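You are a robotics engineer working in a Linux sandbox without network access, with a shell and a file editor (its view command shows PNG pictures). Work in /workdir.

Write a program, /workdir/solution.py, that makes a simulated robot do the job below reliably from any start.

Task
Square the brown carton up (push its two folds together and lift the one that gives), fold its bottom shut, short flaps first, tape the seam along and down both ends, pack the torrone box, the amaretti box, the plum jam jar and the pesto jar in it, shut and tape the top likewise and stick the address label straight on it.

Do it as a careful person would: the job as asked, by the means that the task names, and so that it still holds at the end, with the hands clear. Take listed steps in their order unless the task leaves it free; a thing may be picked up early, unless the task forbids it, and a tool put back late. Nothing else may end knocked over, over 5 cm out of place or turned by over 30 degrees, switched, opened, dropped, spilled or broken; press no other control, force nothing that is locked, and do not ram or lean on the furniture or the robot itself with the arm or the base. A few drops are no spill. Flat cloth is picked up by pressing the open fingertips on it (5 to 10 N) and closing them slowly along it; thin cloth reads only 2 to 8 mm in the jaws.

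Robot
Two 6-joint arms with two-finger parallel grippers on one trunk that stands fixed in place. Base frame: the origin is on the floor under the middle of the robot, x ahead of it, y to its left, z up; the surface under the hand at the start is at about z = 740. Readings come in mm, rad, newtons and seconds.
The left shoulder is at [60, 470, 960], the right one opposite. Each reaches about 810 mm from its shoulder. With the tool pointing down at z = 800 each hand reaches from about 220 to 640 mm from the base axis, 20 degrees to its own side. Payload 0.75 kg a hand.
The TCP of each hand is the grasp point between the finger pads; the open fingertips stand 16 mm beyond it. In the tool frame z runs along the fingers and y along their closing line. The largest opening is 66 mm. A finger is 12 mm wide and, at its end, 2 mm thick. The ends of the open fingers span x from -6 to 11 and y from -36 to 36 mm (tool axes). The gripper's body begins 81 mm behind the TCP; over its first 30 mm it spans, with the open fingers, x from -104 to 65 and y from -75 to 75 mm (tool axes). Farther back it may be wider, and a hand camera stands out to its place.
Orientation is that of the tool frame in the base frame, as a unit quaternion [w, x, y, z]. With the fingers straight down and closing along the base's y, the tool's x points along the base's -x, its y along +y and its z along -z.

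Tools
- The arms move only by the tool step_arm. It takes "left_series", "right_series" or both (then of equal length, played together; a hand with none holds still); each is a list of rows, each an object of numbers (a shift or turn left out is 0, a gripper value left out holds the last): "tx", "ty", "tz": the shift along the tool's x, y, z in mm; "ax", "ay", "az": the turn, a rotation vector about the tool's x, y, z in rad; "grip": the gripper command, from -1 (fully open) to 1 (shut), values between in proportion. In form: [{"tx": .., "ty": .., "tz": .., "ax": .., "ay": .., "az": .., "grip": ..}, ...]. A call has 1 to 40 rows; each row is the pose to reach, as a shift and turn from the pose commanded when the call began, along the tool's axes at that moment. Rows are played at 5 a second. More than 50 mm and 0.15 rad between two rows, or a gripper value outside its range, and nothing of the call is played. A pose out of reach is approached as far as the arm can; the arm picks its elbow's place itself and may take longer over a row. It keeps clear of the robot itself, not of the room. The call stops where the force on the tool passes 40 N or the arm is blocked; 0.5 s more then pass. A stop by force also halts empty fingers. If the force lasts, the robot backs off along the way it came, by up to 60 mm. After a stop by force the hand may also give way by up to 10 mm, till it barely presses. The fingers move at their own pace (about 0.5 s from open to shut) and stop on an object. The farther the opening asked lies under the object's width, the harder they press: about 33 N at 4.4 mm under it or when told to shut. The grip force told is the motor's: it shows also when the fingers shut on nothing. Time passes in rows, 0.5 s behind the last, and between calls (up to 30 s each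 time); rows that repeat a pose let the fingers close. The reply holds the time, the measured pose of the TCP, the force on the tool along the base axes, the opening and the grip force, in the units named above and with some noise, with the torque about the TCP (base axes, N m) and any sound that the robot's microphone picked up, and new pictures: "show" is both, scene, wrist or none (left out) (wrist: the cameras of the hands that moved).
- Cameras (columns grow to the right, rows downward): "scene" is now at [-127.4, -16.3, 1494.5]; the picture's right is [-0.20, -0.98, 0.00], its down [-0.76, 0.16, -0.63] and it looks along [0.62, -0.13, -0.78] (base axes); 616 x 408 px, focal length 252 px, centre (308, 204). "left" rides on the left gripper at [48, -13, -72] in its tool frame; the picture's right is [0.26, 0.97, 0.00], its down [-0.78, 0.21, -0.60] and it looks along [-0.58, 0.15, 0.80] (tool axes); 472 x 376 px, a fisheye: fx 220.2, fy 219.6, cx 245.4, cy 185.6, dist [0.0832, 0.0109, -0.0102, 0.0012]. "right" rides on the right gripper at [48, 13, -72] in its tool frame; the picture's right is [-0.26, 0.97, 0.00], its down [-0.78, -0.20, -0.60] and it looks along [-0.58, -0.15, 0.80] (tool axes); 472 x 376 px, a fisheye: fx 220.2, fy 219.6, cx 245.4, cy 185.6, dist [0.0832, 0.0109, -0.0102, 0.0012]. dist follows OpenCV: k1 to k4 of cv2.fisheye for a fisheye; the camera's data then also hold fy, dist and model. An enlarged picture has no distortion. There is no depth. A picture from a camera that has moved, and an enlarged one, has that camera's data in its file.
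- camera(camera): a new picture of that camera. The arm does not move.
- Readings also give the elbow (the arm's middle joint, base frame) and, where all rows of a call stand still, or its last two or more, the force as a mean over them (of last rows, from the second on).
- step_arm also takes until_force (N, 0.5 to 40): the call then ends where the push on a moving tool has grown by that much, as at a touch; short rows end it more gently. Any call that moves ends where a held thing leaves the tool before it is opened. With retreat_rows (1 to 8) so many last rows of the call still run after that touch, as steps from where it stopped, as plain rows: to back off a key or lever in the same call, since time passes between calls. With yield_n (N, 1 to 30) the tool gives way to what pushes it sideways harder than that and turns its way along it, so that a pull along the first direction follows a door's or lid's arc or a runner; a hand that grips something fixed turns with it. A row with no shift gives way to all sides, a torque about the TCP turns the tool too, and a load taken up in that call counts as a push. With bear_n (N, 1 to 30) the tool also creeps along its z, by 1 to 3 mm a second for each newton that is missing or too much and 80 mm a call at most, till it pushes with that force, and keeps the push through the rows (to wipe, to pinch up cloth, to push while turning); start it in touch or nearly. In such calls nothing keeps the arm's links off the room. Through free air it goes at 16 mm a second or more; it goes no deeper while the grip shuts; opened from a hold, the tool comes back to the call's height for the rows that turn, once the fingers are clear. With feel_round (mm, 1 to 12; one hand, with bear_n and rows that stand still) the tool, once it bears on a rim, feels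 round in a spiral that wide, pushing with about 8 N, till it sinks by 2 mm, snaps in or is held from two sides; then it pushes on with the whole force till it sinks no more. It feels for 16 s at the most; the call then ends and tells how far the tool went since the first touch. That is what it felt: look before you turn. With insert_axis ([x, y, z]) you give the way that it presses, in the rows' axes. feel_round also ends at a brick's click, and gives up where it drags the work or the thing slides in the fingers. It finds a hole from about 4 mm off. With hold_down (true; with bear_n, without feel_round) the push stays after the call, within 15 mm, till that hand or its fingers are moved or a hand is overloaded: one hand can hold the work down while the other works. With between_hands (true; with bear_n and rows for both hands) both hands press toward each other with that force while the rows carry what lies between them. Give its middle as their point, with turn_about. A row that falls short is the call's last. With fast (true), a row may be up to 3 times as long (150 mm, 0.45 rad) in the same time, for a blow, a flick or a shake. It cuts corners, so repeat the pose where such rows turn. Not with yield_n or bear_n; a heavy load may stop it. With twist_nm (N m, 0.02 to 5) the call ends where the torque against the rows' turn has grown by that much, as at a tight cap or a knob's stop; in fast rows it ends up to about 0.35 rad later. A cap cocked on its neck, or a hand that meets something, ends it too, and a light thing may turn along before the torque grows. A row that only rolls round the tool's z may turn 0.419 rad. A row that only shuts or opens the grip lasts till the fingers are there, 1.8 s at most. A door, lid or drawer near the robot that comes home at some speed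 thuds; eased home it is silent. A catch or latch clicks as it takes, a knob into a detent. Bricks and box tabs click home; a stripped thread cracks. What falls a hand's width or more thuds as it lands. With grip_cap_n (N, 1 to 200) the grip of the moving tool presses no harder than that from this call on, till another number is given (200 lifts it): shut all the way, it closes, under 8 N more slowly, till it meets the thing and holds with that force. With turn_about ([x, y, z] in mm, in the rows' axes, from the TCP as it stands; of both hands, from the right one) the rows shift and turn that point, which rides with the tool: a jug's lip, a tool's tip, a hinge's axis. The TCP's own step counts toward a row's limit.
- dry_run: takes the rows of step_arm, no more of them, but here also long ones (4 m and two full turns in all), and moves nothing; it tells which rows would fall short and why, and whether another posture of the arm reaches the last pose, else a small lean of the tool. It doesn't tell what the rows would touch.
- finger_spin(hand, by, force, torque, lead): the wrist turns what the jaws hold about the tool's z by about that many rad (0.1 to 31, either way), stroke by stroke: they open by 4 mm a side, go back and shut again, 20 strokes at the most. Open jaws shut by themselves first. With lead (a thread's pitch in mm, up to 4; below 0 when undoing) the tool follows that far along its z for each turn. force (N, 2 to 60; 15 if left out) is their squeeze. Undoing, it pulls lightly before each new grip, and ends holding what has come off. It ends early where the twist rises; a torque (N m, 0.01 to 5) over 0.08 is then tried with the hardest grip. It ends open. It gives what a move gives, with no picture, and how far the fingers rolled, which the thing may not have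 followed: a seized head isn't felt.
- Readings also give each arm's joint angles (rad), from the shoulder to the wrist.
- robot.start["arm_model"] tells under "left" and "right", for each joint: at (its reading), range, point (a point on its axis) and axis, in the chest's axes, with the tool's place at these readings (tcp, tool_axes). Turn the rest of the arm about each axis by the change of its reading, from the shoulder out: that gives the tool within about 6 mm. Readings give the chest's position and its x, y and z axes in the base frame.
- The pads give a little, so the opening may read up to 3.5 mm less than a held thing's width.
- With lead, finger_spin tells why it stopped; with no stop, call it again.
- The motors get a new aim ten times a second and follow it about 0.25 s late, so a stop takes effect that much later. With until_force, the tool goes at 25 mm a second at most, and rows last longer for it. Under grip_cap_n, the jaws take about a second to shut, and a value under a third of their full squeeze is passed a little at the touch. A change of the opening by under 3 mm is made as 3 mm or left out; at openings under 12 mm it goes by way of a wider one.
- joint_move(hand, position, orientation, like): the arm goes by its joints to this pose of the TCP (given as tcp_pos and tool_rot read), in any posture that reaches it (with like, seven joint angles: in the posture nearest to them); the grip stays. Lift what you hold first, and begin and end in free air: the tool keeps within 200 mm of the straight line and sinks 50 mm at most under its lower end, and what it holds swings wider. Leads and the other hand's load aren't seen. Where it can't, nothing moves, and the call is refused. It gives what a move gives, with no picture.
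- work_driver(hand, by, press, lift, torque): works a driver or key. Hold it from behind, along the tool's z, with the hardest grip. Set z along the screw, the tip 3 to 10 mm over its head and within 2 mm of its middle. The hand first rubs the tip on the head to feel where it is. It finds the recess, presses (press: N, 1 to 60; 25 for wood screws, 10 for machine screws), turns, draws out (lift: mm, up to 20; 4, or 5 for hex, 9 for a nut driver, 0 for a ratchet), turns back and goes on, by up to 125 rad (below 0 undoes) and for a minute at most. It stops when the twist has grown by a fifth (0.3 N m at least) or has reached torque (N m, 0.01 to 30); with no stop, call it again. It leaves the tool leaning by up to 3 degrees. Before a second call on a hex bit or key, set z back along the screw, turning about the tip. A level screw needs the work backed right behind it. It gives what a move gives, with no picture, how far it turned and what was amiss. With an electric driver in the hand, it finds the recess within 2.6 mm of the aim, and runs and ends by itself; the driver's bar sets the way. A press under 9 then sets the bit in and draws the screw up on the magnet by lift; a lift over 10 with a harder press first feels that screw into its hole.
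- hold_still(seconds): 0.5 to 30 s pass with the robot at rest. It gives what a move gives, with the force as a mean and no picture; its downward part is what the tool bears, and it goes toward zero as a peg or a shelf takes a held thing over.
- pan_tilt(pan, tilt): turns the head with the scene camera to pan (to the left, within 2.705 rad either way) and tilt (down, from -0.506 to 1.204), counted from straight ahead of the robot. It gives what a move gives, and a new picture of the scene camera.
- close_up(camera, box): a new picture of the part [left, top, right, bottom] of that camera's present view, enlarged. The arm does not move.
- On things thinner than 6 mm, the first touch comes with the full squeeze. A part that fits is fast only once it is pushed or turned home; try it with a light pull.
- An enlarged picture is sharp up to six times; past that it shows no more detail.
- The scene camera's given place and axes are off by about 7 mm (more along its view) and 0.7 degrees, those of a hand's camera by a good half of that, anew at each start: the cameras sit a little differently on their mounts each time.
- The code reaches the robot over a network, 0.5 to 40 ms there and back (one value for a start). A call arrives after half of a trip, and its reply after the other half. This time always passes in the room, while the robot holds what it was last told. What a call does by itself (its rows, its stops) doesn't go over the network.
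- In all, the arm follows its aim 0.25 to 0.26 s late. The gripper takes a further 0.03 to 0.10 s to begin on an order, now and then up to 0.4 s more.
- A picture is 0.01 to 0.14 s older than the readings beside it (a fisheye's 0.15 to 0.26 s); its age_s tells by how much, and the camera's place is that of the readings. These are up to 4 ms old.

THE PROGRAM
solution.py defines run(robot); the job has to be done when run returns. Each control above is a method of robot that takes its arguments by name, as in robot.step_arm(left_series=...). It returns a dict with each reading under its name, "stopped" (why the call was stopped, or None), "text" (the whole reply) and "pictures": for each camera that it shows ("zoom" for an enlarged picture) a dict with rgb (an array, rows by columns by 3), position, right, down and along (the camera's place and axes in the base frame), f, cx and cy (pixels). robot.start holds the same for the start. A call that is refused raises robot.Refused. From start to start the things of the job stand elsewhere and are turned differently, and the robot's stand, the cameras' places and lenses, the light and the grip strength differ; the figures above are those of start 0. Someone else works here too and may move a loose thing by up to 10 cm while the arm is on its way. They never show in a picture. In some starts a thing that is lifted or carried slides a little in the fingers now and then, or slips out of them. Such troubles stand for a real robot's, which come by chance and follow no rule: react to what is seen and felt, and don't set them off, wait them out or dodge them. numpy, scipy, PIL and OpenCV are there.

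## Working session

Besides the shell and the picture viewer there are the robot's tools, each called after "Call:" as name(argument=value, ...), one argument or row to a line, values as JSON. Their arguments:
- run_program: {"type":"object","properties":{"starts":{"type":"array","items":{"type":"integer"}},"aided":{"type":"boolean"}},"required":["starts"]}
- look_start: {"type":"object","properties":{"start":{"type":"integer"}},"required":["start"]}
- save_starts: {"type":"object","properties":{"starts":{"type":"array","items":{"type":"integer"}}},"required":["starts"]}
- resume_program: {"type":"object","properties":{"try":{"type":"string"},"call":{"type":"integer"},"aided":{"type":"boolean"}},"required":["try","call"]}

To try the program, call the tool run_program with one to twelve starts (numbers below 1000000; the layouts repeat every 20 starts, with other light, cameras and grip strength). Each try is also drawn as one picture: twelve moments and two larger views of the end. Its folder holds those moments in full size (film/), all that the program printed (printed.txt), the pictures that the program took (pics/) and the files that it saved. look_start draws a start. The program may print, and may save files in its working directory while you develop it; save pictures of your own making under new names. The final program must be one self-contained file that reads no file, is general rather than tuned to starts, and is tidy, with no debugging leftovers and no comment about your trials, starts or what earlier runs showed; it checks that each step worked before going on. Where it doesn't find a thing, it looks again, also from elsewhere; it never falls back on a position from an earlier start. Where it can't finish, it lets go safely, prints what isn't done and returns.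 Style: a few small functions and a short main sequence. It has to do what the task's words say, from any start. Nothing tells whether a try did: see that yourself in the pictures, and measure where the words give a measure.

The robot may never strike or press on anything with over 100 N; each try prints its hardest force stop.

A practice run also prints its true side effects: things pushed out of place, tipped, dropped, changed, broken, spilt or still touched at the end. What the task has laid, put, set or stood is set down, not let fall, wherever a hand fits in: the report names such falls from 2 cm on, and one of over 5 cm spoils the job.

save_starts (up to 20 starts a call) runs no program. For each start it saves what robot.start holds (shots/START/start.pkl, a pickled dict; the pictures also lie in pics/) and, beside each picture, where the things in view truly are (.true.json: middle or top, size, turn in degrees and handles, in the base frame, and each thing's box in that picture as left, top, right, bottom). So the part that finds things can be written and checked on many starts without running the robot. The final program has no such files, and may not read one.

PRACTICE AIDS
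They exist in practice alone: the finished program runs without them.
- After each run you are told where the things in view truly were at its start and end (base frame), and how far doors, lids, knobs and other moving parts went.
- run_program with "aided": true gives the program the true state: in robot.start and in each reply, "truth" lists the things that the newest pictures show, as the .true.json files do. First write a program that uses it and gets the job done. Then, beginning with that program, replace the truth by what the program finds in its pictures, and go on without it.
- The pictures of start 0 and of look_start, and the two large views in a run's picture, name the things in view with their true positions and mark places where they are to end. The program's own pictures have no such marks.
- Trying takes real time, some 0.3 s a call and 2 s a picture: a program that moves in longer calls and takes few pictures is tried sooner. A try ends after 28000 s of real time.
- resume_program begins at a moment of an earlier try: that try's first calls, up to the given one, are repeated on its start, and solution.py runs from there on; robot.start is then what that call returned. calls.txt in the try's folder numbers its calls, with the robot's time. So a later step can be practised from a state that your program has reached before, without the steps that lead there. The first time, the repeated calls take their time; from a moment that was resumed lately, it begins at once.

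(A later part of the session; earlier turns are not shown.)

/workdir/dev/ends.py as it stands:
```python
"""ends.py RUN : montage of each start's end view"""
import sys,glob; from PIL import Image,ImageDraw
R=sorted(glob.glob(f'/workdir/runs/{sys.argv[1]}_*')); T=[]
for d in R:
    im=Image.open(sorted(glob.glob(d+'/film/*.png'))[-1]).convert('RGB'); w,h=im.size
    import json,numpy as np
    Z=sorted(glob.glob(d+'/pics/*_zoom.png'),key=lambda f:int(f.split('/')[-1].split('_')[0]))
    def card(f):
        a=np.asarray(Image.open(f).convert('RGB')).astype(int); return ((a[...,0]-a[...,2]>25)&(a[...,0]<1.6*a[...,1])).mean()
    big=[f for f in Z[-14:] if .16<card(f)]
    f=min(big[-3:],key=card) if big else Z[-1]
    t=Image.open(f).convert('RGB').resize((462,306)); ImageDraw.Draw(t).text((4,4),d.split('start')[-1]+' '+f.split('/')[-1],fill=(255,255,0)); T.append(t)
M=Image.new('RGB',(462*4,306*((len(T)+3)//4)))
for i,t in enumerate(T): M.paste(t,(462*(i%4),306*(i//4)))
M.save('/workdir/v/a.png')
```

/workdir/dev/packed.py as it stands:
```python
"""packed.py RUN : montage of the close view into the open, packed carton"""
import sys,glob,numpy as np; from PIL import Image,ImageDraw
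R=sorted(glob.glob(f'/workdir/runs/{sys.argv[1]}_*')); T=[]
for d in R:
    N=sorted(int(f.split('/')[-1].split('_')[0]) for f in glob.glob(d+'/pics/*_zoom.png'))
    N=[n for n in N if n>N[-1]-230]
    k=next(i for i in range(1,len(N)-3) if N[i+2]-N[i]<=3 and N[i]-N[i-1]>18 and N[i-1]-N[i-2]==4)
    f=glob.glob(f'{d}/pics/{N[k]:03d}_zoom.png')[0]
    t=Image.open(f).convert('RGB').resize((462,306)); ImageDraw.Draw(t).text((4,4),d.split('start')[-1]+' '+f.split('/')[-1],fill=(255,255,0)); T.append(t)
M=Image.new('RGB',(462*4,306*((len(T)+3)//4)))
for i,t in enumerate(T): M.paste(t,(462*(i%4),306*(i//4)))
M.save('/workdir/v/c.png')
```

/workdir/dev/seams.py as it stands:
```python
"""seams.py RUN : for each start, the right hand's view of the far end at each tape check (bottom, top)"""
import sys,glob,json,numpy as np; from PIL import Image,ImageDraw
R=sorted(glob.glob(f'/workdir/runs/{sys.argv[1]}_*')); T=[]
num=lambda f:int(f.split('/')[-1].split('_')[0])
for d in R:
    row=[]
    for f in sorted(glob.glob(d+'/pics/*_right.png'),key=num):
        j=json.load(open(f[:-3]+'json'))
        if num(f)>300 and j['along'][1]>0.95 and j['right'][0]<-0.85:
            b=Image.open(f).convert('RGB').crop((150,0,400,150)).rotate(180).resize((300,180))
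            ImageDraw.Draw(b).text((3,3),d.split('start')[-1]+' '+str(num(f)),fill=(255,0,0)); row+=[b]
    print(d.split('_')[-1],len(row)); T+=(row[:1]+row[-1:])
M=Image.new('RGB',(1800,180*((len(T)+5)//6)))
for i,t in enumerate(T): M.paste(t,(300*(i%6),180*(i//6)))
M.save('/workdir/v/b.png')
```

Call:
run_program(
  starts=[331,332,333,334,335,336,338,339,340,341,342,343],
)

```text
start 331: the program ran to its end; ended at 1344 s after 930 calls; force stops 0; side effects: none; picture: runs/122_start331/film.png
truly, at the start (base frame, mm): brown carton middle [328.0, -267.0, 742.0], turned -74.0 degrees; torrone box middle [367.0, -11.0, 755.0], turned -99.0 degrees; brown carton inside top [280.0, -280.0, 823.0], turned -74.0 degrees; amaretti box middle [261.0, 157.0, 758.0], turned 171.0 degrees; plum jam jar middle [226.0, -59.0, 770.0], turned -86.0 degrees; pesto jar middle [222.0, 56.0, 770.0], turned -177.0 degrees; address label middle [500.0, 86.0, 815.0], turned -103.0 degrees; label feeder middle [526.0, 80.0, 777.0], turned -103.0 degrees; brown carton back wall middle [372.0, -420.0, 751.0], turned to 178.0 degrees (shut 90.0, open 0.0); brown carton back top flap middle [464.0, -394.0, 751.0], turned to 0.0 degrees (shut 90.0, open 0.0); brown carton left top flap middle [407.0, -208.0, 748.0], turned to 0.0 degrees (shut 90.0, open 0.0); brown carton back bottom flap middle [279.0, -447.0, 751.0], turned to 0.0 degrees (shut 90.0, open 0.0); brown carton left wall middle [318.0, -233.0, 748.0], turned to 2.0 degrees (shut 90.0, open 0.0); brown carton front top flap middle [421.0, -240.0, 742.0], turned to 0.0 degrees (shut 90.0, open 0.0); red tape gun middle [406.0, -612.0, 769.0], turned 7.0 degrees; brown carton front bottom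 flap middle [235.0, -293.0, 742.0], turned to 0.0 degrees (shut 90.0, open 0.0)
truly, at the end (base frame, mm): brown carton middle [410.0, -151.0, 797.0], turned -58.0 degrees; address label middle [380.0, -177.0, 855.0], turned -147.0 degrees; brown carton right top flap middle [383.0, -263.0, 848.0], turned to 92.2 degrees (shut 90.0, open 0.0); brown carton right wall middle [406.0, -296.0, 797.0], turned to 87.7 degrees (shut 90.0, open 0.0); red tape gun middle [409.0, -613.0, 769.0], turned 5.0 degrees; brown carton back top flap middle [310.0, -222.0, 853.0], turned to 90.2 degrees (shut 90.0, open 0.0); brown carton front top flap middle [376.0, -173.0, 853.0], turned to 90.3 degrees (shut 90.0, open 0.0); brown carton back wall middle [276.0, -244.0, 797.0], turned to 92.3 degrees (shut 90.0, open 0.0); leaflet middle [711.0, -356.0, 873.0], turned -92.0 degrees; brown carton left top flap middle [303.0, -133.0, 849.0], turned to 90.1 degrees (shut 90.0, open 0.0)
truly, parts that move: brown carton back wall turns from 90 (shut) to 0 (open) degrees: 178 at the start, 45 to 178 on the way, 92.3 at the end; brown carton back top flap turns from 90 (shut) to 0 (open) degrees: 0 at the start, -103.6 to 90.4 on the way, 90.2 at the end; brown carton left top flap turns from 90 (shut) to 0 (open) degrees: 0 at the start, -110.2 to 143.6 on the way, 90.1 at the end; brown carton back bottom flap turns from 90 (shut) to 0 (open) degrees: 0 at the start, -0.8 to 90.6 on the way, 90 at the end; brown carton left wall turns from 90 (shut) to 0 (open) degrees: 2 at the start, 2 to 135 on the way, 87.7 at the end; brown carton front top flap turns from 90 (shut) to 0 (open) degrees: 0 at the start, -107.6 to 90.3 on the way, 90.3 at the end; brown carton front bottom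 flap turns from 90 (shut) to 0 (open) degrees: 0 at the start, -0.8 to 90.5 on the way, 90 at the end; brown carton left bottom flap turns from 90 (shut) to 0 (open) degrees: 0 at the start, 0 to 164.9 on the way, 89.7 at the end
The carton is packed, taped and labelled.

start 332: the program ran to its end; ended at 1310 s after 912 calls; force stops 0; side effects: none; picture: runs/122_start332/film.png
truly, at the start (base frame, mm): torrone box middle [420.0, 95.0, 755.0], turned -84.0 degrees; brown carton inside top [376.0, -154.0, 823.0], turned -68.0 degrees; amaretti box middle [507.0, 107.0, 758.0], turned -74.0 degrees; plum jam jar middle [306.0, 66.0, 770.0], turned -82.0 degrees; pesto jar middle [366.0, 247.0, 770.0], turned -75.0 degrees; address label middle [626.0, 69.0, 815.0], turned -89.0 degrees; brown carton left bottom flap middle [323.0, -138.0, 748.0], turned to 0.0 degrees (shut 90.0, open 0.0); brown carton front bottom flap middle [333.0, -172.0, 742.0], turned to 0.0 degrees (shut 90.0, open 0.0); brown carton left wall middle [409.0, -103.0, 748.0], turned to 2.0 degrees (shut 90.0, open 0.0); brown carton left top flap middle [494.0, -68.0, 748.0], turned to 0.0 degrees (shut 90.0, open 0.0); brown carton front top flap middle [511.0, -99.0, 742.0], turned to 0.0 degrees (shut 90.0, open 0.0); brown carton back bottom flap middle [393.0, -320.0, 751.0], turned to 0.0 degrees (shut 90.0, open 0.0); brown carton back wall middle [483.0, -284.0, 751.0], turned to 178.0 degrees (shut 90.0, open 0.0); brown carton back top flap middle [572.0, -247.0, 751.0], turned to 0.0 degrees (shut 90.0, open 0.0)
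truly, at the end (base frame, mm): brown carton middle [432.0, -146.0, 797.0], turned -57.0 degrees; address label middle [403.0, -171.0, 855.0], turned -147.0 degrees; red tape gun middle [447.0, -509.0, 769.0], turned 15.0 degrees; brown carton right top flap middle [406.0, -258.0, 848.0], turned to 92.2 degrees (shut 90.0, open 0.0); brown carton right wall middle [430.0, -291.0, 797.0], turned to 87.7 degrees (shut 90.0, open 0.0); brown carton back top flap middle [333.0, -218.0, 853.0], turned to 90.2 degrees (shut 90.0, open 0.0); brown carton back wall middle [299.0, -241.0, 797.0], turned to 92.3 degrees (shut 90.0, open 0.0); brown carton front top flap middle [398.0, -168.0, 853.0], turned to 90.3 degrees (shut 90.0, open 0.0); brown carton left top flap middle [325.0, -129.0, 849.0], turned to 90.0 degrees (shut 90.0, open 0.0)
truly, parts that move: brown carton left bottom flap turns from 90 (shut) to 0 (open) degrees: 0 at the start, 0 to 164.9 on the way, 89.7 at the end; brown carton front bottom flap turns from 90 (shut) to 0 (open) degrees: 0 at the start, -1 to 90.5 on the way, 90 at the end; brown carton left wall turns from 90 (shut) to 0 (open) degrees: 2 at the start, 2 to 135 on the way, 87.7 at the end; brown carton left top flap turns from 90 (shut) to 0 (open) degrees: 0 at the start, -109.4 to 143.6 on the way, 90 at the end; brown carton front top flap turns from 90 (shut) to 0 (open) degrees: 0 at the start, -104.7 to 90.3 on the way, 90.3 at the end; brown carton back bottom flap turns from 90 (shut) to 0 (open) degrees: 0 at the start, -1.1 to 90.6 on the way, 90 at the end; brown carton back wall turns from 90 (shut) to 0 (open) degrees: 178 at the start, 45 to 178 on the way, 92.3 at the end; brown carton back top flap turns from 90 (shut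) to 0 (open) degrees: 0 at the start, -106.9 to 90.4 on the way, 90.2 at the end
The carton is packed, taped and labelled.

start 333: the program ran to its end; ended at 1267 s after 888 calls; force stops 0; side effects: none; picture: runs/122_start333/film.png
truly, at the start (base frame, mm): brown carton middle [339.0, -158.0, 742.0], turned -62.0 degrees; torrone box middle [405.0, 184.0, 755.0], turned 159.0 degrees; brown carton inside top [295.0, -181.0, 823.0], turned -62.0 degrees; amaretti box middle [462.0, 63.0, 758.0], turned -50.0 degrees; plum jam jar middle [272.0, 34.0, 770.0], turned -87.0 degrees; pesto jar middle [263.0, 126.0, 770.0], turned -68.0 degrees; address label middle [577.0, 69.0, 815.0], turned -84.0 degrees; brown carton left wall middle [322.0, -127.0, 748.0], turned to 2.0 degrees (shut 90.0, open 0.0); brown carton back wall middle [414.0, -299.0, 751.0], turned to 178.0 degrees (shut 90.0, open 0.0); brown carton front top flap middle [424.0, -113.0, 742.0], turned to 0.0 degrees (shut 90.0, open 0.0); brown carton left top flap middle [404.0, -83.0, 748.0], turned to 0.0 degrees (shut 90.0, open 0.0); brown carton left bottom flap middle [241.0, -171.0, 748.0], turned to 0.0 degrees (shut 90.0, open 0.0); brown carton front bottom flap middle [254.0, -203.0, 742.0], turned to 0.0 degrees (shut 90.0, open 0.0); brown carton back top flap middle [499.0, -254.0, 751.0], turned to 0.0 degrees (shut 90.0, open 0.0); brown carton back bottom flap middle [329.0, -344.0, 751.0], turned to 0.0 degrees (shut 90.0, open 0.0); red tape gun middle [414.0, -512.0, 769.0], turned 29.0 degrees
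truly, at the end (base frame, mm): brown carton middle [399.0, -151.0, 797.0], turned -58.0 degrees; address label middle [370.0, -178.0, 855.0], turned -148.0 degrees; red tape gun middle [414.0, -511.0, 769.0], turned 28.0 degrees; brown carton right top flap middle [370.0, -262.0, 848.0], turned to 92.3 degrees (shut 90.0, open 0.0); brown carton right wall middle [393.0, -296.0, 797.0], turned to 87.6 degrees (shut 90.0, open 0.0); brown carton back top flap middle [298.0, -222.0, 853.0], turned to 90.2 degrees (shut 90.0, open 0.0); brown carton front top flap middle [364.0, -172.0, 853.0], turned to 90.3 degrees (shut 90.0, open 0.0); brown carton back wall middle [264.0, -243.0, 797.0], turned to 92.4 degrees (shut 90.0, open 0.0); brown carton left top flap middle [292.0, -132.0, 849.0], turned to 90.0 degrees (shut 90.0, open 0.0)
truly, parts that move: brown carton left wall turns from 90 (shut) to 0 (open) degrees: 2 at the start, 2 to 135 on the way, 87.6 at the end; brown carton back wall turns from 90 (shut) to 0 (open) degrees: 178 at the start, 45 to 178 on the way, 92.4 at the end; brown carton front top flap turns from 90 (shut) to 0 (open) degrees: 0 at the start, -105.9 to 90.3 on the way, 90.3 at the end; brown carton left top flap turns from 90 (shut) to 0 (open) degrees: 0 at the start, -107.8 to 143.8 on the way, 90 at the end; brown carton left bottom flap turns from 90 (shut) to 0 (open) degrees: 0 at the start, 0 to 161 on the way, 89.7 at the end; brown carton front bottom flap turns from 90 (shut) to 0 (open) degrees: 0 at the start, 0 to 90.5 on the way, 90 at the end; brown carton back top flap turns from 90 (shut) to 0 (open) degrees: 0 at the start, -103.5 to 90.3 on the way, 90.2 at the end; brown carton back bottom flap turns from 90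 (shut) to 0 (open) degrees: 0 at the start, 0 to 90.6 on the way, 90 at the end
The carton is packed, taped and labelled.

start 334: the program ran to its end; ended at 1337 s after 929 calls; force stops 0; side effects: none; picture: runs/122_start334/film.png
truly, at the start (base frame, mm): brown carton middle [395.0, -20.0, 742.0], turned -90.0 degrees; torrone box middle [360.0, 195.0, 755.0], turned -89.0 degrees; brown carton inside top [345.0, -20.0, 823.0], turned -90.0 degrees; amaretti box middle [443.0, 190.0, 758.0], turned -89.0 degrees; plum jam jar middle [271.0, 140.0, 770.0], turned -75.0 degrees; pesto jar middle [370.0, 320.0, 770.0], turned 120.0 degrees; address label middle [555.0, 190.0, 815.0], turned -90.0 degrees; brown carton left bottom flap middle [303.0, 15.0, 748.0], turned to 0.0 degrees (shut 90.0, open 0.0); brown carton left wall middle [395.0, 15.0, 748.0], turned to 2.0 degrees (shut 90.0, open 0.0); brown carton front bottom flap middle [299.0, -20.0, 742.0], turned to 0.0 degrees (shut 90.0, open 0.0); brown carton back wall middle [395.0, -180.0, 751.0], turned to 178.0 degrees (shut 90.0, open 0.0); brown carton back bottom flap middle [299.0, -180.0, 751.0], turned to 0.0 degrees (shut 90.0, open 0.0); brown carton left top flap middle [487.0, 15.0, 748.0], turned to 0.0 degrees (shut 90.0, open 0.0); brown carton front top flap middle [491.0, -20.0, 742.0], turned to 0.0 degrees (shut 90.0, open 0.0); brown carton back top flap middle [491.0, -180.0, 751.0], turned to 0.0 degrees (shut 90.0, open 0.0); label feeder middle [581.0, 190.0, 777.0], turned -90.0 degrees
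truly, at the end (base frame, mm): brown carton middle [410.0, 20.0, 797.0], turned -88.0 degrees; address label middle [369.0, 14.0, 855.0], turned -178.0 degrees; red tape gun middle [419.0, -395.0, 769.0], turned 9.0 degrees; brown carton left wall middle [323.0, 130.0, 797.0], turned to 87.6 degrees (shut 90.0, open 0.0); label feeder middle [581.0, 190.0, 777.0], turned -90.0 degrees; brown carton left top flap middle [326.0, 89.0, 849.0], turned to 90.0 degrees (shut 90.0, open 0.0); brown carton right wall middle [333.0, -104.0, 797.0], turned to 87.6 degrees (shut 90.0, open 0.0)
truly, parts that move: brown carton left bottom flap turns from 90 (shut) to 0 (open) degrees: 0 at the start, 0 to 162 on the way, 89.7 at the end; brown carton left wall turns from 90 (shut) to 0 (open) degrees: 2 at the start, 2 to 135 on the way, 87.6 at the end; brown carton front bottom flap turns from 90 (shut) to 0 (open) degrees: 0 at the start, 0 to 90.5 on the way, 90 at the end; brown carton back wall turns from 90 (shut) to 0 (open) degrees: 178 at the start, 45 to 178 on the way, 92.4 at the end; brown carton back bottom flap turns from 90 (shut) to 0 (open) degrees: 0 at the start, 0 to 90.6 on the way, 90 at the end; brown carton left top flap turns from 90 (shut) to 0 (open) degrees: 0 at the start, -108.3 to 143.6 on the way, 90 at the end; brown carton front top flap turns from 90 (shut) to 0 (open) degrees: 0 at the start, -106.4 to 90.3 on the way, 90.3 at the end; brown carton back top flap turns from 90 (shut) to 0 (open) degrees: 0 at the start, -103.8 to 90.3 on the way, 90.2 at the end
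The carton is packed, taped and labelled.

start 335: the program ran to its end; ended at 1307 s after 900 calls; force stops 0; side effects: none; picture: runs/122_start335/film.png
truly, at the start (base frame, mm): brown carton middle [424.0, -119.0, 742.0], turned -94.0 degrees; torrone box middle [618.0, 194.0, 755.0], turned -11.0 degrees; brown carton inside top [374.0, -116.0, 823.0], turned -94.0 degrees; amaretti box middle [468.0, 130.0, 758.0], turned -84.0 degrees; plum jam jar middle [358.0, 101.0, 770.0], turned -87.0 degrees; pesto jar middle [365.0, 257.0, 770.0], turned -32.0 degrees; address label middle [592.0, 60.0, 815.0], turned -103.0 degrees; brown carton left bottom flap middle [334.0, -78.0, 748.0], turned to 0.0 degrees (shut 90.0, open 0.0); brown carton front bottom flap middle [328.0, -112.0, 742.0], turned to 0.0 degrees (shut 90.0, open 0.0); brown carton left wall middle [426.0, -84.0, 748.0], turned to 2.0 degrees (shut 90.0, open 0.0); brown carton back bottom flap middle [316.0, -272.0, 751.0], turned to 0.0 degrees (shut 90.0, open 0.0); brown carton back wall middle [412.0, -279.0, 751.0], turned to 178.0 degrees (shut 90.0, open 0.0); brown carton left top flap middle [519.0, -91.0, 748.0], turned to 0.0 degrees (shut 90.0, open 0.0); label feeder middle [617.0, 55.0, 777.0], turned -103.0 degrees; brown carton front top flap middle [520.0, -126.0, 742.0], turned to 0.0 degrees (shut 90.0, open 0.0); brown carton back top flap middle [508.0, -286.0, 751.0], turned to 0.0 degrees (shut 90.0, open 0.0)
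truly, at the end (base frame, mm): brown carton middle [433.0, -151.0, 797.0], turned -57.0 degrees; address label middle [401.0, -178.0, 855.0], turned -147.0 degrees; brown carton right top flap middle [407.0, -263.0, 848.0], turned to 92.2 degrees (shut 90.0, open 0.0); red tape gun middle [450.0, -467.0, 769.0], turned 8.0 degrees; brown carton right wall middle [430.0, -296.0, 797.0], turned to 87.7 degrees (shut 90.0, open 0.0); brown carton back top flap middle [334.0, -223.0, 853.0], turned to 90.2 degrees (shut 90.0, open 0.0); brown carton back wall middle [300.0, -245.0, 797.0], turned to 92.3 degrees (shut 90.0, open 0.0); brown carton front top flap middle [399.0, -173.0, 853.0], turned to 90.3 degrees (shut 90.0, open 0.0); brown carton left top flap middle [326.0, -133.0, 849.0], turned to 90.0 degrees (shut 90.0, open 0.0)
truly, parts that move: brown carton left bottom flap turns from 90 (shut) to 0 (open) degrees: 0 at the start, 0 to 166.3 on the way, 89.7 at the end; brown carton front bottom flap turns from 90 (shut) to 0 (open) degrees: 0 at the start, 0 to 90.6 on the way, 90 at the end; brown carton left wall turns from 90 (shut) to 0 (open) degrees: 2 at the start, 2 to 135 on the way, 87.7 at the end; brown carton back bottom flap turns from 90 (shut) to 0 (open) degrees: 0 at the start, 0 to 90.6 on the way, 90 at the end; brown carton back wall turns from 90 (shut) to 0 (open) degrees: 178 at the start, 45 to 178 on the way, 92.3 at the end; brown carton left top flap turns from 90 (shut) to 0 (open) degrees: 0 at the start, -109.9 to 143.5 on the way, 90 at the end; brown carton front top flap turns from 90 (shut) to 0 (open) degrees: 0 at the start, -107.7 to 90.3 on the way, 90.3 at the end; brown carton back top flap turns from 90 (shut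) to 0 (open) degrees: 0 at the start, -103.9 to 90.4 on the way, 90.2 at the end
The carton is packed, taped and labelled.

start 336: the program ran to its end; ended at 1252 s after 871 calls; force stops 0; side effects: none; picture: runs/122_start336/film.png
truly, at the start (base frame, mm): brown carton middle [302.0, -201.0, 742.0], turned -97.0 degrees; torrone box middle [310.0, 45.0, 755.0], turned -89.0 degrees; brown carton inside top [253.0, -195.0, 823.0], turned -97.0 degrees; amaretti box middle [407.0, 106.0, 758.0], turned 63.0 degrees; plum jam jar middle [231.0, 5.0, 770.0], turned -101.0 degrees; pesto jar middle [238.0, 104.0, 770.0], turned -76.0 degrees; address label middle [556.0, 41.0, 815.0], turned -79.0 degrees; brown carton left wall middle [306.0, -166.0, 748.0], turned to 2.0 degrees (shut 90.0, open 0.0); brown carton left bottom flap middle [215.0, -154.0, 748.0], turned to 0.0 degrees (shut 90.0, open 0.0); brown carton left top flap middle [398.0, -177.0, 748.0], turned to 0.0 degrees (shut 90.0, open 0.0); brown carton front top flap middle [398.0, -213.0, 742.0], turned to 0.0 degrees (shut 90.0, open 0.0); brown carton back wall middle [282.0, -359.0, 751.0], turned to 178.0 degrees (shut 90.0, open 0.0); brown carton back top flap middle [378.0, -371.0, 751.0], turned to 0.0 degrees (shut 90.0, open 0.0); brown carton front bottom flap middle [206.0, -189.0, 742.0], turned to 0.0 degrees (shut 90.0, open 0.0); brown carton back bottom flap middle [187.0, -347.0, 751.0], turned to 0.0 degrees (shut 90.0, open 0.0); label feeder middle [581.0, 46.0, 777.0], turned -79.0 degrees
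truly, at the end (base frame, mm): brown carton middle [405.0, -154.0, 797.0], turned -57.0 degrees; address label middle [377.0, -184.0, 855.0], turned -146.0 degrees; brown carton right top flap middle [379.0, -266.0, 848.0], turned to 92.2 degrees (shut 90.0, open 0.0); red tape gun middle [390.0, -576.0, 769.0], turned 21.0 degrees; brown carton right wall middle [402.0, -299.0, 797.0], turned to 88.0 degrees (shut 90.0, open 0.0); brown carton back top flap middle [306.0, -226.0, 853.0], turned to 90.2 degrees (shut 90.0, open 0.0); brown carton front top flap middle [371.0, -176.0, 853.0], turned to 90.3 degrees (shut 90.0, open 0.0); brown carton back wall middle [271.0, -248.0, 797.0], turned to 92.0 degrees (shut 90.0, open 0.0); brown carton left top flap middle [298.0, -137.0, 849.0], turned to 90.0 degrees (shut 90.0, open 0.0); leaflet middle [716.0, -300.0, 873.0], turned -94.0 degrees
truly, parts that move: brown carton left wall turns from 90 (shut) to 0 (open) degrees: 2 at the start, 2 to 135 on the way, 88 at the end; brown carton left bottom flap turns from 90 (shut) to 0 (open) degrees: 0 at the start, 0 to 158.8 on the way, 89.7 at the end; brown carton left top flap turns from 90 (shut) to 0 (open) degrees: 0 at the start, -106 to 143.6 on the way, 90 at the end; brown carton front top flap turns from 90 (shut) to 0 (open) degrees: 0 at the start, -103.8 to 90.3 on the way, 90.3 at the end; brown carton back wall turns from 90 (shut) to 0 (open) degrees: 178 at the start, 45 to 178 on the way, 92 at the end; brown carton back top flap turns from 90 (shut) to 0 (open) degrees: 0 at the start, -103.5 to 90.4 on the way, 90.2 at the end; brown carton front bottom flap turns from 90 (shut) to 0 (open) degrees: 0 at the start, -0.6 to 90.5 on the way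, 90 at the end; brown carton back bottom flap turns from 90 (shut) to 0 (open) degrees: 0 at the start, -0.7 to 90.6 on the way, 90 at the end
The carton is packed, taped and labelled.

start 338: the program ran to its end; ended at 1307 s after 901 calls; force stops 0; side effects: none; picture: runs/122_start338/film.png
truly, at the start (base frame, mm): brown carton middle [390.0, -112.0, 742.0], turned -67.0 degrees; torrone box middle [409.0, 245.0, 755.0], turned -95.0 degrees; brown carton inside top [345.0, -131.0, 823.0], turned -67.0 degrees; amaretti box middle [524.0, 227.0, 758.0], turned -80.0 degrees; plum jam jar middle [527.0, 104.0, 770.0], turned 20.0 degrees; pesto jar middle [354.0, 94.0, 770.0], turned -74.0 degrees; address label middle [615.0, 177.0, 815.0], turned -96.0 degrees; brown carton front bottom flap middle [302.0, -149.0, 742.0], turned to 0.0 degrees (shut 90.0, open 0.0); brown carton left wall middle [377.0, -79.0, 748.0], turned to 2.0 degrees (shut 90.0, open 0.0); brown carton left bottom flap middle [292.0, -116.0, 748.0], turned to 0.0 degrees (shut 90.0, open 0.0); brown carton back wall middle [453.0, -259.0, 751.0], turned to 178.0 degrees (shut 90.0, open 0.0); brown carton back bottom flap middle [364.0, -297.0, 751.0], turned to 0.0 degrees (shut 90.0, open 0.0); brown carton front top flap middle [479.0, -74.0, 742.0], turned to 0.0 degrees (shut 90.0, open 0.0); brown carton left top flap middle [462.0, -43.0, 748.0], turned to 0.0 degrees (shut 90.0, open 0.0); brown carton back top flap middle [542.0, -221.0, 751.0], turned to 0.0 degrees (shut 90.0, open 0.0); red tape gun middle [498.0, -439.0, 769.0], turned -2.0 degrees
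truly, at the end (base frame, mm): brown carton middle [435.0, -154.0, 797.0], turned -57.0 degrees; address label middle [398.0, -181.0, 855.0], turned -149.0 degrees; brown carton right top flap middle [407.0, -265.0, 848.0], turned to 92.2 degrees (shut 90.0, open 0.0); brown carton right wall middle [431.0, -299.0, 797.0], turned to 87.7 degrees (shut 90.0, open 0.0); red tape gun middle [502.0, -440.0, 769.0], turned -2.0 degrees; brown carton back top flap middle [335.0, -225.0, 853.0], turned to 90.2 degrees (shut 90.0, open 0.0); brown carton back wall middle [300.0, -247.0, 797.0], turned to 92.3 degrees (shut 90.0, open 0.0); brown carton front top flap middle [400.0, -176.0, 853.0], turned to 90.3 degrees (shut 90.0, open 0.0); brown carton left top flap middle [327.0, -136.0, 849.0], turned to 90.0 degrees (shut 90.0, open 0.0); brown carton left wall middle [304.0, -102.0, 797.0], turned to 87.7 degrees (shut 90.0, open 0.0)
truly, parts that move: brown carton front bottom flap turns from 90 (shut) to 0 (open) degrees: 0 at the start, 0 to 90.5 on the way, 90 at the end; brown carton left wall turns from 90 (shut) to 0 (open) degrees: 2 at the start, 2 to 135 on the way, 87.7 at the end; brown carton left bottom flap turns from 90 (shut) to 0 (open) degrees: 0 at the start, 0 to 161.9 on the way, 89.7 at the end; brown carton back wall turns from 90 (shut) to 0 (open) degrees: 178 at the start, 45 to 178 on the way, 92.3 at the end; brown carton back bottom flap turns from 90 (shut) to 0 (open) degrees: 0 at the start, 0 to 90.6 on the way, 90 at the end; brown carton front top flap turns from 90 (shut) to 0 (open) degrees: 0 at the start, -106.3 to 90.3 on the way, 90.3 at the end; brown carton left top flap turns from 90 (shut) to 0 (open) degrees: 0 at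 the start, -110 to 143.6 on the way, 90 at the end; brown carton back top flap turns from 90 (shut) to 0 (open) degrees: 0 at the start, -108.1 to 90.4 on the way, 90.2 at the end
The carton is packed, taped and labelled.

start 339: the program ran to its end; ended at 1262 s after 872 calls; force stops 0; side effects: none; picture: runs/122_start339/film.png
truly, at the start (base frame, mm): brown carton middle [386.0, -151.0, 742.0], turned -124.0 degrees; torrone box middle [296.0, 94.0, 755.0], turned -91.0 degrees; brown carton inside top [345.0, -124.0, 823.0], turned -124.0 degrees; amaretti box middle [393.0, 90.0, 758.0], turned -89.0 degrees; plum jam jar middle [262.0, 219.0, 770.0], turned -55.0 degrees; pesto jar middle [379.0, 220.0, 770.0], turned -88.0 degrees; address label middle [490.0, 82.0, 815.0], turned -77.0 degrees; brown carton left bottom flap middle [329.0, -71.0, 748.0], turned to 0.0 degrees (shut 90.0, open 0.0); brown carton front bottom flap middle [306.0, -98.0, 742.0], turned to 0.0 degrees (shut 90.0, open 0.0); brown carton left wall middle [405.0, -122.0, 748.0], turned to 2.0 degrees (shut 90.0, open 0.0); brown carton back bottom flap middle [217.0, -230.0, 751.0], turned to 0.0 degrees (shut 90.0, open 0.0); brown carton back wall middle [297.0, -284.0, 751.0], turned to 178.0 degrees (shut 90.0, open 0.0); brown carton left top flap middle [482.0, -174.0, 748.0], turned to 0.0 degrees (shut 90.0, open 0.0); label feeder middle [515.0, 88.0, 777.0], turned -77.0 degrees; brown carton front top flap middle [466.0, -205.0, 742.0], turned to 0.0 degrees (shut 90.0, open 0.0); brown carton back top flap middle [377.0, -338.0, 751.0], turned to 0.0 degrees (shut 90.0, open 0.0)
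truly, at the end (base frame, mm): brown carton middle [403.0, -156.0, 797.0], turned -58.0 degrees; address label middle [372.0, -184.0, 855.0], turned -148.0 degrees; brown carton right top flap middle [374.0, -268.0, 848.0], turned to 92.2 degrees (shut 90.0, open 0.0); red tape gun middle [356.0, -535.0, 769.0], turned 0.0 degrees; brown carton right wall middle [397.0, -301.0, 797.0], turned to 87.7 degrees (shut 90.0, open 0.0); brown carton back top flap middle [302.0, -226.0, 853.0], turned to 90.2 degrees (shut 90.0, open 0.0); brown carton front top flap middle [369.0, -178.0, 853.0], turned to 90.3 degrees (shut 90.0, open 0.0); brown carton back wall middle [268.0, -248.0, 797.0], turned to 92.3 degrees (shut 90.0, open 0.0); brown carton left top flap middle [297.0, -136.0, 849.0], turned to 90.0 degrees (shut 90.0, open 0.0)
truly, parts that move: brown carton left bottom flap turns from 90 (shut) to 0 (open) degrees: 0 at the start, 0 to 159.5 on the way, 89.7 at the end; brown carton front bottom flap turns from 90 (shut) to 0 (open) degrees: 0 at the start, 0 to 90.5 on the way, 90 at the end; brown carton left wall turns from 90 (shut) to 0 (open) degrees: 2 at the start, 2 to 135 on the way, 87.7 at the end; brown carton back bottom flap turns from 90 (shut) to 0 (open) degrees: 0 at the start, 0 to 90.6 on the way, 90 at the end; brown carton back wall turns from 90 (shut) to 0 (open) degrees: 178 at the start, 45 to 178 on the way, 92.3 at the end; brown carton left top flap turns from 90 (shut) to 0 (open) degrees: 0 at the start, -107.8 to 143.5 on the way, 90 at the end; brown carton front top flap turns from 90 (shut) to 0 (open) degrees: 0 at the start, -108.1 to 90.3 on the way, 90.3 at the end; brown carton back top flap turns from 90 (shut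) to 0 (open) degrees: 0 at the start, -103.6 to 90.3 on the way, 90.2 at the end
The carton is packed, taped and labelled.

start 340: the program ran to its end; ended at 1293 s after 875 calls; force stops 0; side effects: none; picture: runs/122_start340/film.png
truly, at the start (base frame, mm): brown carton middle [357.0, -122.0, 742.0], turned -78.0 degrees; torrone box middle [370.0, 230.0, 755.0], turned 90.0 degrees; brown carton inside top [309.0, -133.0, 823.0], turned -78.0 degrees; amaretti box middle [451.0, 140.0, 758.0], turned 88.0 degrees; plum jam jar middle [285.0, 119.0, 770.0], turned -88.0 degrees; pesto jar middle [268.0, 240.0, 770.0], turned -101.0 degrees; address label middle [580.0, 196.0, 815.0], turned -70.0 degrees; brown carton left wall middle [350.0, -88.0, 748.0], turned to 2.0 degrees (shut 90.0, open 0.0); brown carton left bottom flap middle [259.0, -108.0, 748.0], turned to 0.0 degrees (shut 90.0, open 0.0); label feeder middle [604.0, 205.0, 777.0], turned -70.0 degrees; brown carton front bottom flap middle [263.0, -143.0, 742.0], turned to 0.0 degrees (shut 90.0, open 0.0); brown carton left top flap middle [440.0, -68.0, 748.0], turned to 0.0 degrees (shut 90.0, open 0.0); brown carton front top flap middle [451.0, -101.0, 742.0], turned to 0.0 degrees (shut 90.0, open 0.0); brown carton back wall middle [392.0, -278.0, 751.0], turned to 178.0 degrees (shut 90.0, open 0.0); brown carton back bottom flap middle [297.0, -299.0, 751.0], turned to 0.0 degrees (shut 90.0, open 0.0); brown carton back top flap middle [486.0, -258.0, 751.0], turned to 0.0 degrees (shut 90.0, open 0.0)
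truly, at the end (base frame, mm): brown carton middle [411.0, -148.0, 797.0], turned -56.0 degrees; torrone box middle [388.0, -262.0, 762.0], turned -145.0 degrees; address label middle [383.0, -173.0, 855.0], turned -146.0 degrees; brown carton right top flap middle [385.0, -260.0, 848.0], turned to 92.2 degrees (shut 90.0, open 0.0); brown carton right wall middle [409.0, -293.0, 797.0], turned to 87.7 degrees (shut 90.0, open 0.0); red tape gun middle [508.0, -445.0, 769.0], turned 15.0 degrees; brown carton back top flap middle [312.0, -221.0, 853.0], turned to 90.3 degrees (shut 90.0, open 0.0); brown carton back wall middle [278.0, -243.0, 797.0], turned to 92.3 degrees (shut 90.0, open 0.0); brown carton front top flap middle [377.0, -170.0, 853.0], turned to 90.3 degrees (shut 90.0, open 0.0); brown carton left top flap middle [304.0, -131.0, 849.0], turned to 90.0 degrees (shut 90.0, open 0.0); label feeder middle [604.0, 205.0, 777.0], turned -70.0 degrees
truly, parts that move: brown carton left wall turns from 90 (shut) to 0 (open) degrees: 2 at the start, 2 to 135 on the way, 87.7 at the end; brown carton left bottom flap turns from 90 (shut) to 0 (open) degrees: 0 at the start, 0 to 166.7 on the way, 89.7 at the end; brown carton front bottom flap turns from 90 (shut) to 0 (open) degrees: 0 at the start, 0 to 90.6 on the way, 90 at the end; brown carton left top flap turns from 90 (shut) to 0 (open) degrees: 0 at the start, -109.6 to 143.5 on the way, 90 at the end; brown carton front top flap turns from 90 (shut) to 0 (open) degrees: 0 at the start, -107.1 to 90.3 on the way, 90.3 at the end; brown carton back wall turns from 90 (shut) to 0 (open) degrees: 178 at the start, 45 to 178 on the way, 92.3 at the end; brown carton back bottom flap turns from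 90 (shut) to 0 (open) degrees: 0 at the start, 0 to 90.6 on the way, 90 at the end; brown carton back top flap turns from 90 (shut) to 0 (open) degrees: 0 at the start, -103.5 to 90.4 on the way, 90.3 at the end
The carton is packed, taped and labelled.

start 341: the program ran to its end; ended at 1270 s after 861 calls; force stops 0; side effects: none; picture: runs/122_start341/film.png
truly, at the start (base frame, mm): torrone box middle [485.0, 148.0, 755.0], turned 35.0 degrees; brown carton inside top [419.0, -91.0, 823.0], turned -92.0 degrees; amaretti box middle [477.0, 274.0, 758.0], turned -5.0 degrees; plum jam jar middle [339.0, 110.0, 770.0], turned -73.0 degrees; pesto jar middle [298.0, 189.0, 770.0], turned -90.0 degrees; address label middle [620.0, 188.0, 815.0], turned -74.0 degrees; brown carton left bottom flap middle [377.0, -54.0, 748.0], turned to 0.0 degrees (shut 90.0, open 0.0); brown carton front bottom flap middle [372.0, -89.0, 742.0], turned to 0.0 degrees (shut 90.0, open 0.0); brown carton left wall middle [470.0, -58.0, 748.0], turned to 2.0 degrees (shut 90.0, open 0.0); brown carton back bottom flap middle [365.0, -249.0, 751.0], turned to 0.0 degrees (shut 90.0, open 0.0); brown carton back wall middle [461.0, -253.0, 751.0], turned to 178.0 degrees (shut 90.0, open 0.0); brown carton left top flap middle [562.0, -62.0, 748.0], turned to 0.0 degrees (shut 90.0, open 0.0); brown carton front top flap middle [565.0, -97.0, 742.0], turned to 0.0 degrees (shut 90.0, open 0.0); brown carton back top flap middle [558.0, -257.0, 751.0], turned to 0.0 degrees (shut 90.0, open 0.0)
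truly, at the end (base frame, mm): brown carton middle [436.0, -150.0, 797.0], turned -57.0 degrees; address label middle [405.0, -177.0, 855.0], turned -147.0 degrees; brown carton right top flap middle [409.0, -262.0, 848.0], turned to 92.2 degrees (shut 90.0, open 0.0); brown carton right wall middle [433.0, -295.0, 797.0], turned to 87.7 degrees (shut 90.0, open 0.0); brown carton back top flap middle [336.0, -222.0, 853.0], turned to 90.3 degrees (shut 90.0, open 0.0); red tape gun middle [558.0, -469.0, 769.0], turned 10.0 degrees; brown carton back wall middle [302.0, -244.0, 797.0], turned to 92.3 degrees (shut 90.0, open 0.0); brown carton front top flap middle [402.0, -172.0, 853.0], turned to 90.3 degrees (shut 90.0, open 0.0); brown carton left top flap middle [328.0, -132.0, 849.0], turned to 90.0 degrees (shut 90.0, open 0.0)
truly, parts that move: brown carton left bottom flap turns from 90 (shut) to 0 (open) degrees: 0 at the start, 0 to 166.6 on the way, 89.7 at the end; brown carton front bottom flap turns from 90 (shut) to 0 (open) degrees: 0 at the start, 0 to 90.6 on the way, 90 at the end; brown carton left wall turns from 90 (shut) to 0 (open) degrees: 2 at the start, 2 to 135 on the way, 87.7 at the end; brown carton back bottom flap turns from 90 (shut) to 0 (open) degrees: 0 at the start, 0 to 90.6 on the way, 90 at the end; brown carton back wall turns from 90 (shut) to 0 (open) degrees: 178 at the start, 45 to 178 on the way, 92.3 at the end; brown carton left top flap turns from 90 (shut) to 0 (open) degrees: 0 at the start, -109.2 to 143.6 on the way, 90 at the end; brown carton front top flap turns from 90 (shut) to 0 (open) degrees: 0 at the start, -106.2 to 90.3 on the way, 90.3 at the end; brown carton back top flap turns from 90 (shut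) to 0 (open) degrees: 0 at the start, -108.5 to 90.4 on the way, 90.3 at the end
The carton is packed, taped and labelled.

start 342: the program ran to its end; ended at 1325 s after 890 calls; force stops 0; side effects: none; picture: runs/122_start342/film.png
truly, at the start (base frame, mm): brown carton middle [387.0, -164.0, 742.0], turned -61.0 degrees; torrone box middle [315.0, 50.0, 755.0], turned -90.0 degrees; brown carton inside top [343.0, -187.0, 823.0], turned -61.0 degrees; amaretti box middle [397.0, 77.0, 758.0], turned -88.0 degrees; plum jam jar middle [237.0, -6.0, 770.0], turned 7.0 degrees; pesto jar middle [225.0, 67.0, 770.0], turned -88.0 degrees; address label middle [498.0, 108.0, 815.0], turned -82.0 degrees; label feeder middle [524.0, 112.0, 777.0], turned -82.0 degrees; brown carton left top flap middle [451.0, -88.0, 748.0], turned to 0.0 degrees (shut 90.0, open 0.0); brown carton left wall middle [370.0, -133.0, 748.0], turned to 2.0 degrees (shut 90.0, open 0.0); brown carton back bottom flap middle [379.0, -350.0, 751.0], turned to 0.0 degrees (shut 90.0, open 0.0); brown carton back wall middle [464.0, -304.0, 751.0], turned to 178.0 degrees (shut 90.0, open 0.0); brown carton front bottom flap middle [302.0, -210.0, 742.0], turned to 0.0 degrees (shut 90.0, open 0.0); brown carton left bottom flap middle [289.0, -177.0, 748.0], turned to 0.0 degrees (shut 90.0, open 0.0); brown carton front top flap middle [471.0, -117.0, 742.0], turned to 0.0 degrees (shut 90.0, open 0.0); brown carton back top flap middle [548.0, -258.0, 751.0], turned to 0.0 degrees (shut 90.0, open 0.0)
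truly, at the end (base frame, mm): brown carton middle [403.0, -152.0, 797.0], turned -57.0 degrees; address label middle [367.0, -181.0, 855.0], turned -148.0 degrees; brown carton right top flap middle [376.0, -264.0, 848.0], turned to 92.2 degrees (shut 90.0, open 0.0); red tape gun middle [458.0, -551.0, 769.0], turned 33.0 degrees; brown carton right wall middle [399.0, -297.0, 797.0], turned to 87.7 degrees (shut 90.0, open 0.0); brown carton back top flap middle [303.0, -224.0, 853.0], turned to 90.2 degrees (shut 90.0, open 0.0); brown carton front top flap middle [369.0, -174.0, 853.0], turned to 90.3 degrees (shut 90.0, open 0.0); brown carton back wall middle [269.0, -246.0, 797.0], turned to 92.3 degrees (shut 90.0, open 0.0); brown carton left top flap middle [296.0, -134.0, 849.0], turned to 90.0 degrees (shut 90.0, open 0.0)
truly, parts that move: brown carton left top flap turns from 90 (shut) to 0 (open) degrees: 0 at the start, -110.2 to 143.5 on the way, 90 at the end; brown carton left wall turns from 90 (shut) to 0 (open) degrees: 2 at the start, 2 to 135 on the way, 87.7 at the end; brown carton back bottom flap turns from 90 (shut) to 0 (open) degrees: 0 at the start, 0 to 90.6 on the way, 90 at the end; brown carton back wall turns from 90 (shut) to 0 (open) degrees: 178 at the start, 45 to 178 on the way, 92.3 at the end; brown carton front bottom flap turns from 90 (shut) to 0 (open) degrees: 0 at the start, 0 to 90.6 on the way, 90 at the end; brown carton left bottom flap turns from 90 (shut) to 0 (open) degrees: 0 at the start, 0 to 166.4 on the way, 89.7 at the end; brown carton front top flap turns from 90 (shut) to 0 (open) degrees: 0 at the start, -107.8 to 90.3 on the way, 90.3 at the end; brown carton back top flap turns from 90 (shut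) to 0 (open) degrees: 0 at the start, -103.5 to 90.4 on the way, 90.2 at the end
The carton is packed, taped and labelled.

start 343: the program ran to its end; ended at 1338 s after 925 calls; force stops 0; side effects: none; picture: runs/122_start343/film.png
truly, at the start (base frame, mm): torrone box middle [313.0, 34.0, 755.0], turned 51.0 degrees; brown carton inside top [336.0, -176.0, 823.0], turned -107.0 degrees; amaretti box middle [447.0, 56.0, 758.0], turned -80.0 degrees; plum jam jar middle [270.0, 156.0, 770.0], turned 31.0 degrees; pesto jar middle [434.0, 205.0, 770.0], turned 59.0 degrees; address label middle [558.0, 45.0, 815.0], turned -97.0 degrees; brown carton left bottom flap middle [305.0, -129.0, 748.0], turned to 0.0 degrees (shut 90.0, open 0.0); brown carton left wall middle [393.0, -156.0, 748.0], turned to 2.0 degrees (shut 90.0, open 0.0); brown carton front bottom flap middle [291.0, -162.0, 742.0], turned to 0.0 degrees (shut 90.0, open 0.0); brown carton left top flap middle [482.0, -183.0, 748.0], turned to 0.0 degrees (shut 90.0, open 0.0); brown carton front top flap middle [475.0, -218.0, 742.0], turned to 0.0 degrees (shut 90.0, open 0.0); brown carton back bottom flap middle [244.0, -315.0, 751.0], turned to 0.0 degrees (shut 90.0, open 0.0); brown carton back wall middle [337.0, -343.0, 751.0], turned to 178.0 degrees (shut 90.0, open 0.0); brown carton back top flap middle [429.0, -371.0, 751.0], turned to 0.0 degrees (shut 90.0, open 0.0); label feeder middle [584.0, 42.0, 777.0], turned -97.0 degrees
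truly, at the end (base frame, mm): brown carton middle [408.0, -151.0, 797.0], turned -56.0 degrees; address label middle [375.0, -179.0, 855.0], turned -146.0 degrees; brown carton right top flap middle [383.0, -264.0, 848.0], turned to 92.2 degrees (shut 90.0, open 0.0); red tape gun middle [446.0, -544.0, 769.0], turned -3.0 degrees; brown carton right wall middle [407.0, -297.0, 797.0], turned to 87.7 degrees (shut 90.0, open 0.0); brown carton back top flap middle [309.0, -225.0, 853.0], turned to 90.2 degrees (shut 90.0, open 0.0); brown carton front top flap middle [374.0, -174.0, 853.0], turned to 90.3 degrees (shut 90.0, open 0.0); brown carton back wall middle [276.0, -247.0, 797.0], turned to 92.3 degrees (shut 90.0, open 0.0); brown carton left top flap middle [301.0, -135.0, 849.0], turned to 90.1 degrees (shut 90.0, open 0.0)
truly, parts that move: brown carton left bottom flap turns from 90 (shut) to 0 (open) degrees: 0 at the start, 0 to 164.2 on the way, 89.7 at the end; brown carton left wall turns from 90 (shut) to 0 (open) degrees: 2 at the start, 2 to 135 on the way, 87.7 at the end; brown carton front bottom flap turns from 90 (shut) to 0 (open) degrees: 0 at the start, 0 to 90.5 on the way, 90 at the end; brown carton left top flap turns from 90 (shut) to 0 (open) degrees: 0 at the start, -110.3 to 143.6 on the way, 90.1 at the end; brown carton front top flap turns from 90 (shut) to 0 (open) degrees: 0 at the start, -106.8 to 90.3 on the way, 90.3 at the end; brown carton back bottom flap turns from 90 (shut) to 0 (open) degrees: 0 at the start, 0 to 90.5 on the way, 90 at the end; brown carton back wall turns from 90 (shut) to 0 (open) degrees: 178 at the start, 45 to 178 on the way, 92.3 at the end; brown carton back top flap turns from 90 (shut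) to 0 (open) degrees: 0 at the start, -103.9 to 90.4 on the way, 90.2 at the end
The carton is packed, taped and labelled.
```

```bash
cd /workdir; cmp solution.py runs/122_start343/solution.py && echo same; python3 dev/ends.py 122; python3 dev/seams.py 122; python3 dev/packed.py 122; for d in runs/122_start*; do echo $d $(ls $d/pics/*.png | wc -l) $(ls $d/pics | grep scene.png | sed 's/_scene.png//' | tr '\n' ' '); done
```

```text
same
start331 2
start332 2
start333 2
start334 2
start335 2
start336 2
start338 2
start339 2
start340 2
start341 2
start342 2
start343 2
runs/122_start331 201 000 003 004 006 007 009 017 113 115 117 119 121 123 125 658
runs/122_start332 187 000 003 004 006 119 121 123 125 127 129 131 242
runs/122_start333 185 000 003 004 006 110 112 114 116 118 120 122
runs/122_start334 213 000 003 004 006 108 110 112 114 116 118 120 122 123 125 153 160 162 163 165
runs/122_start335 192 000 003 004 006 105 107 109 111 113 115 117 218 643
runs/122_start336 183 000 003 004 006 103 105 107 109 111 113 115
runs/122_start338 189 000 003 004 006 109 111 113 115 117 119 121
runs/122_start339 185 000 003 004 006 105 107 109 111 113 115 117
runs/122_start340 187 000 003 004 006 104 106 108 110 112 114 116
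runs/122_start341 180 000 003 004 006 115 117 119 121 123 125 127
runs/122_start342 185 000 003 004 006 114 116 118 120 122 124 126
runs/122_start343 192 000 003 004 006 108 110 112 114 116 118 120 172
```

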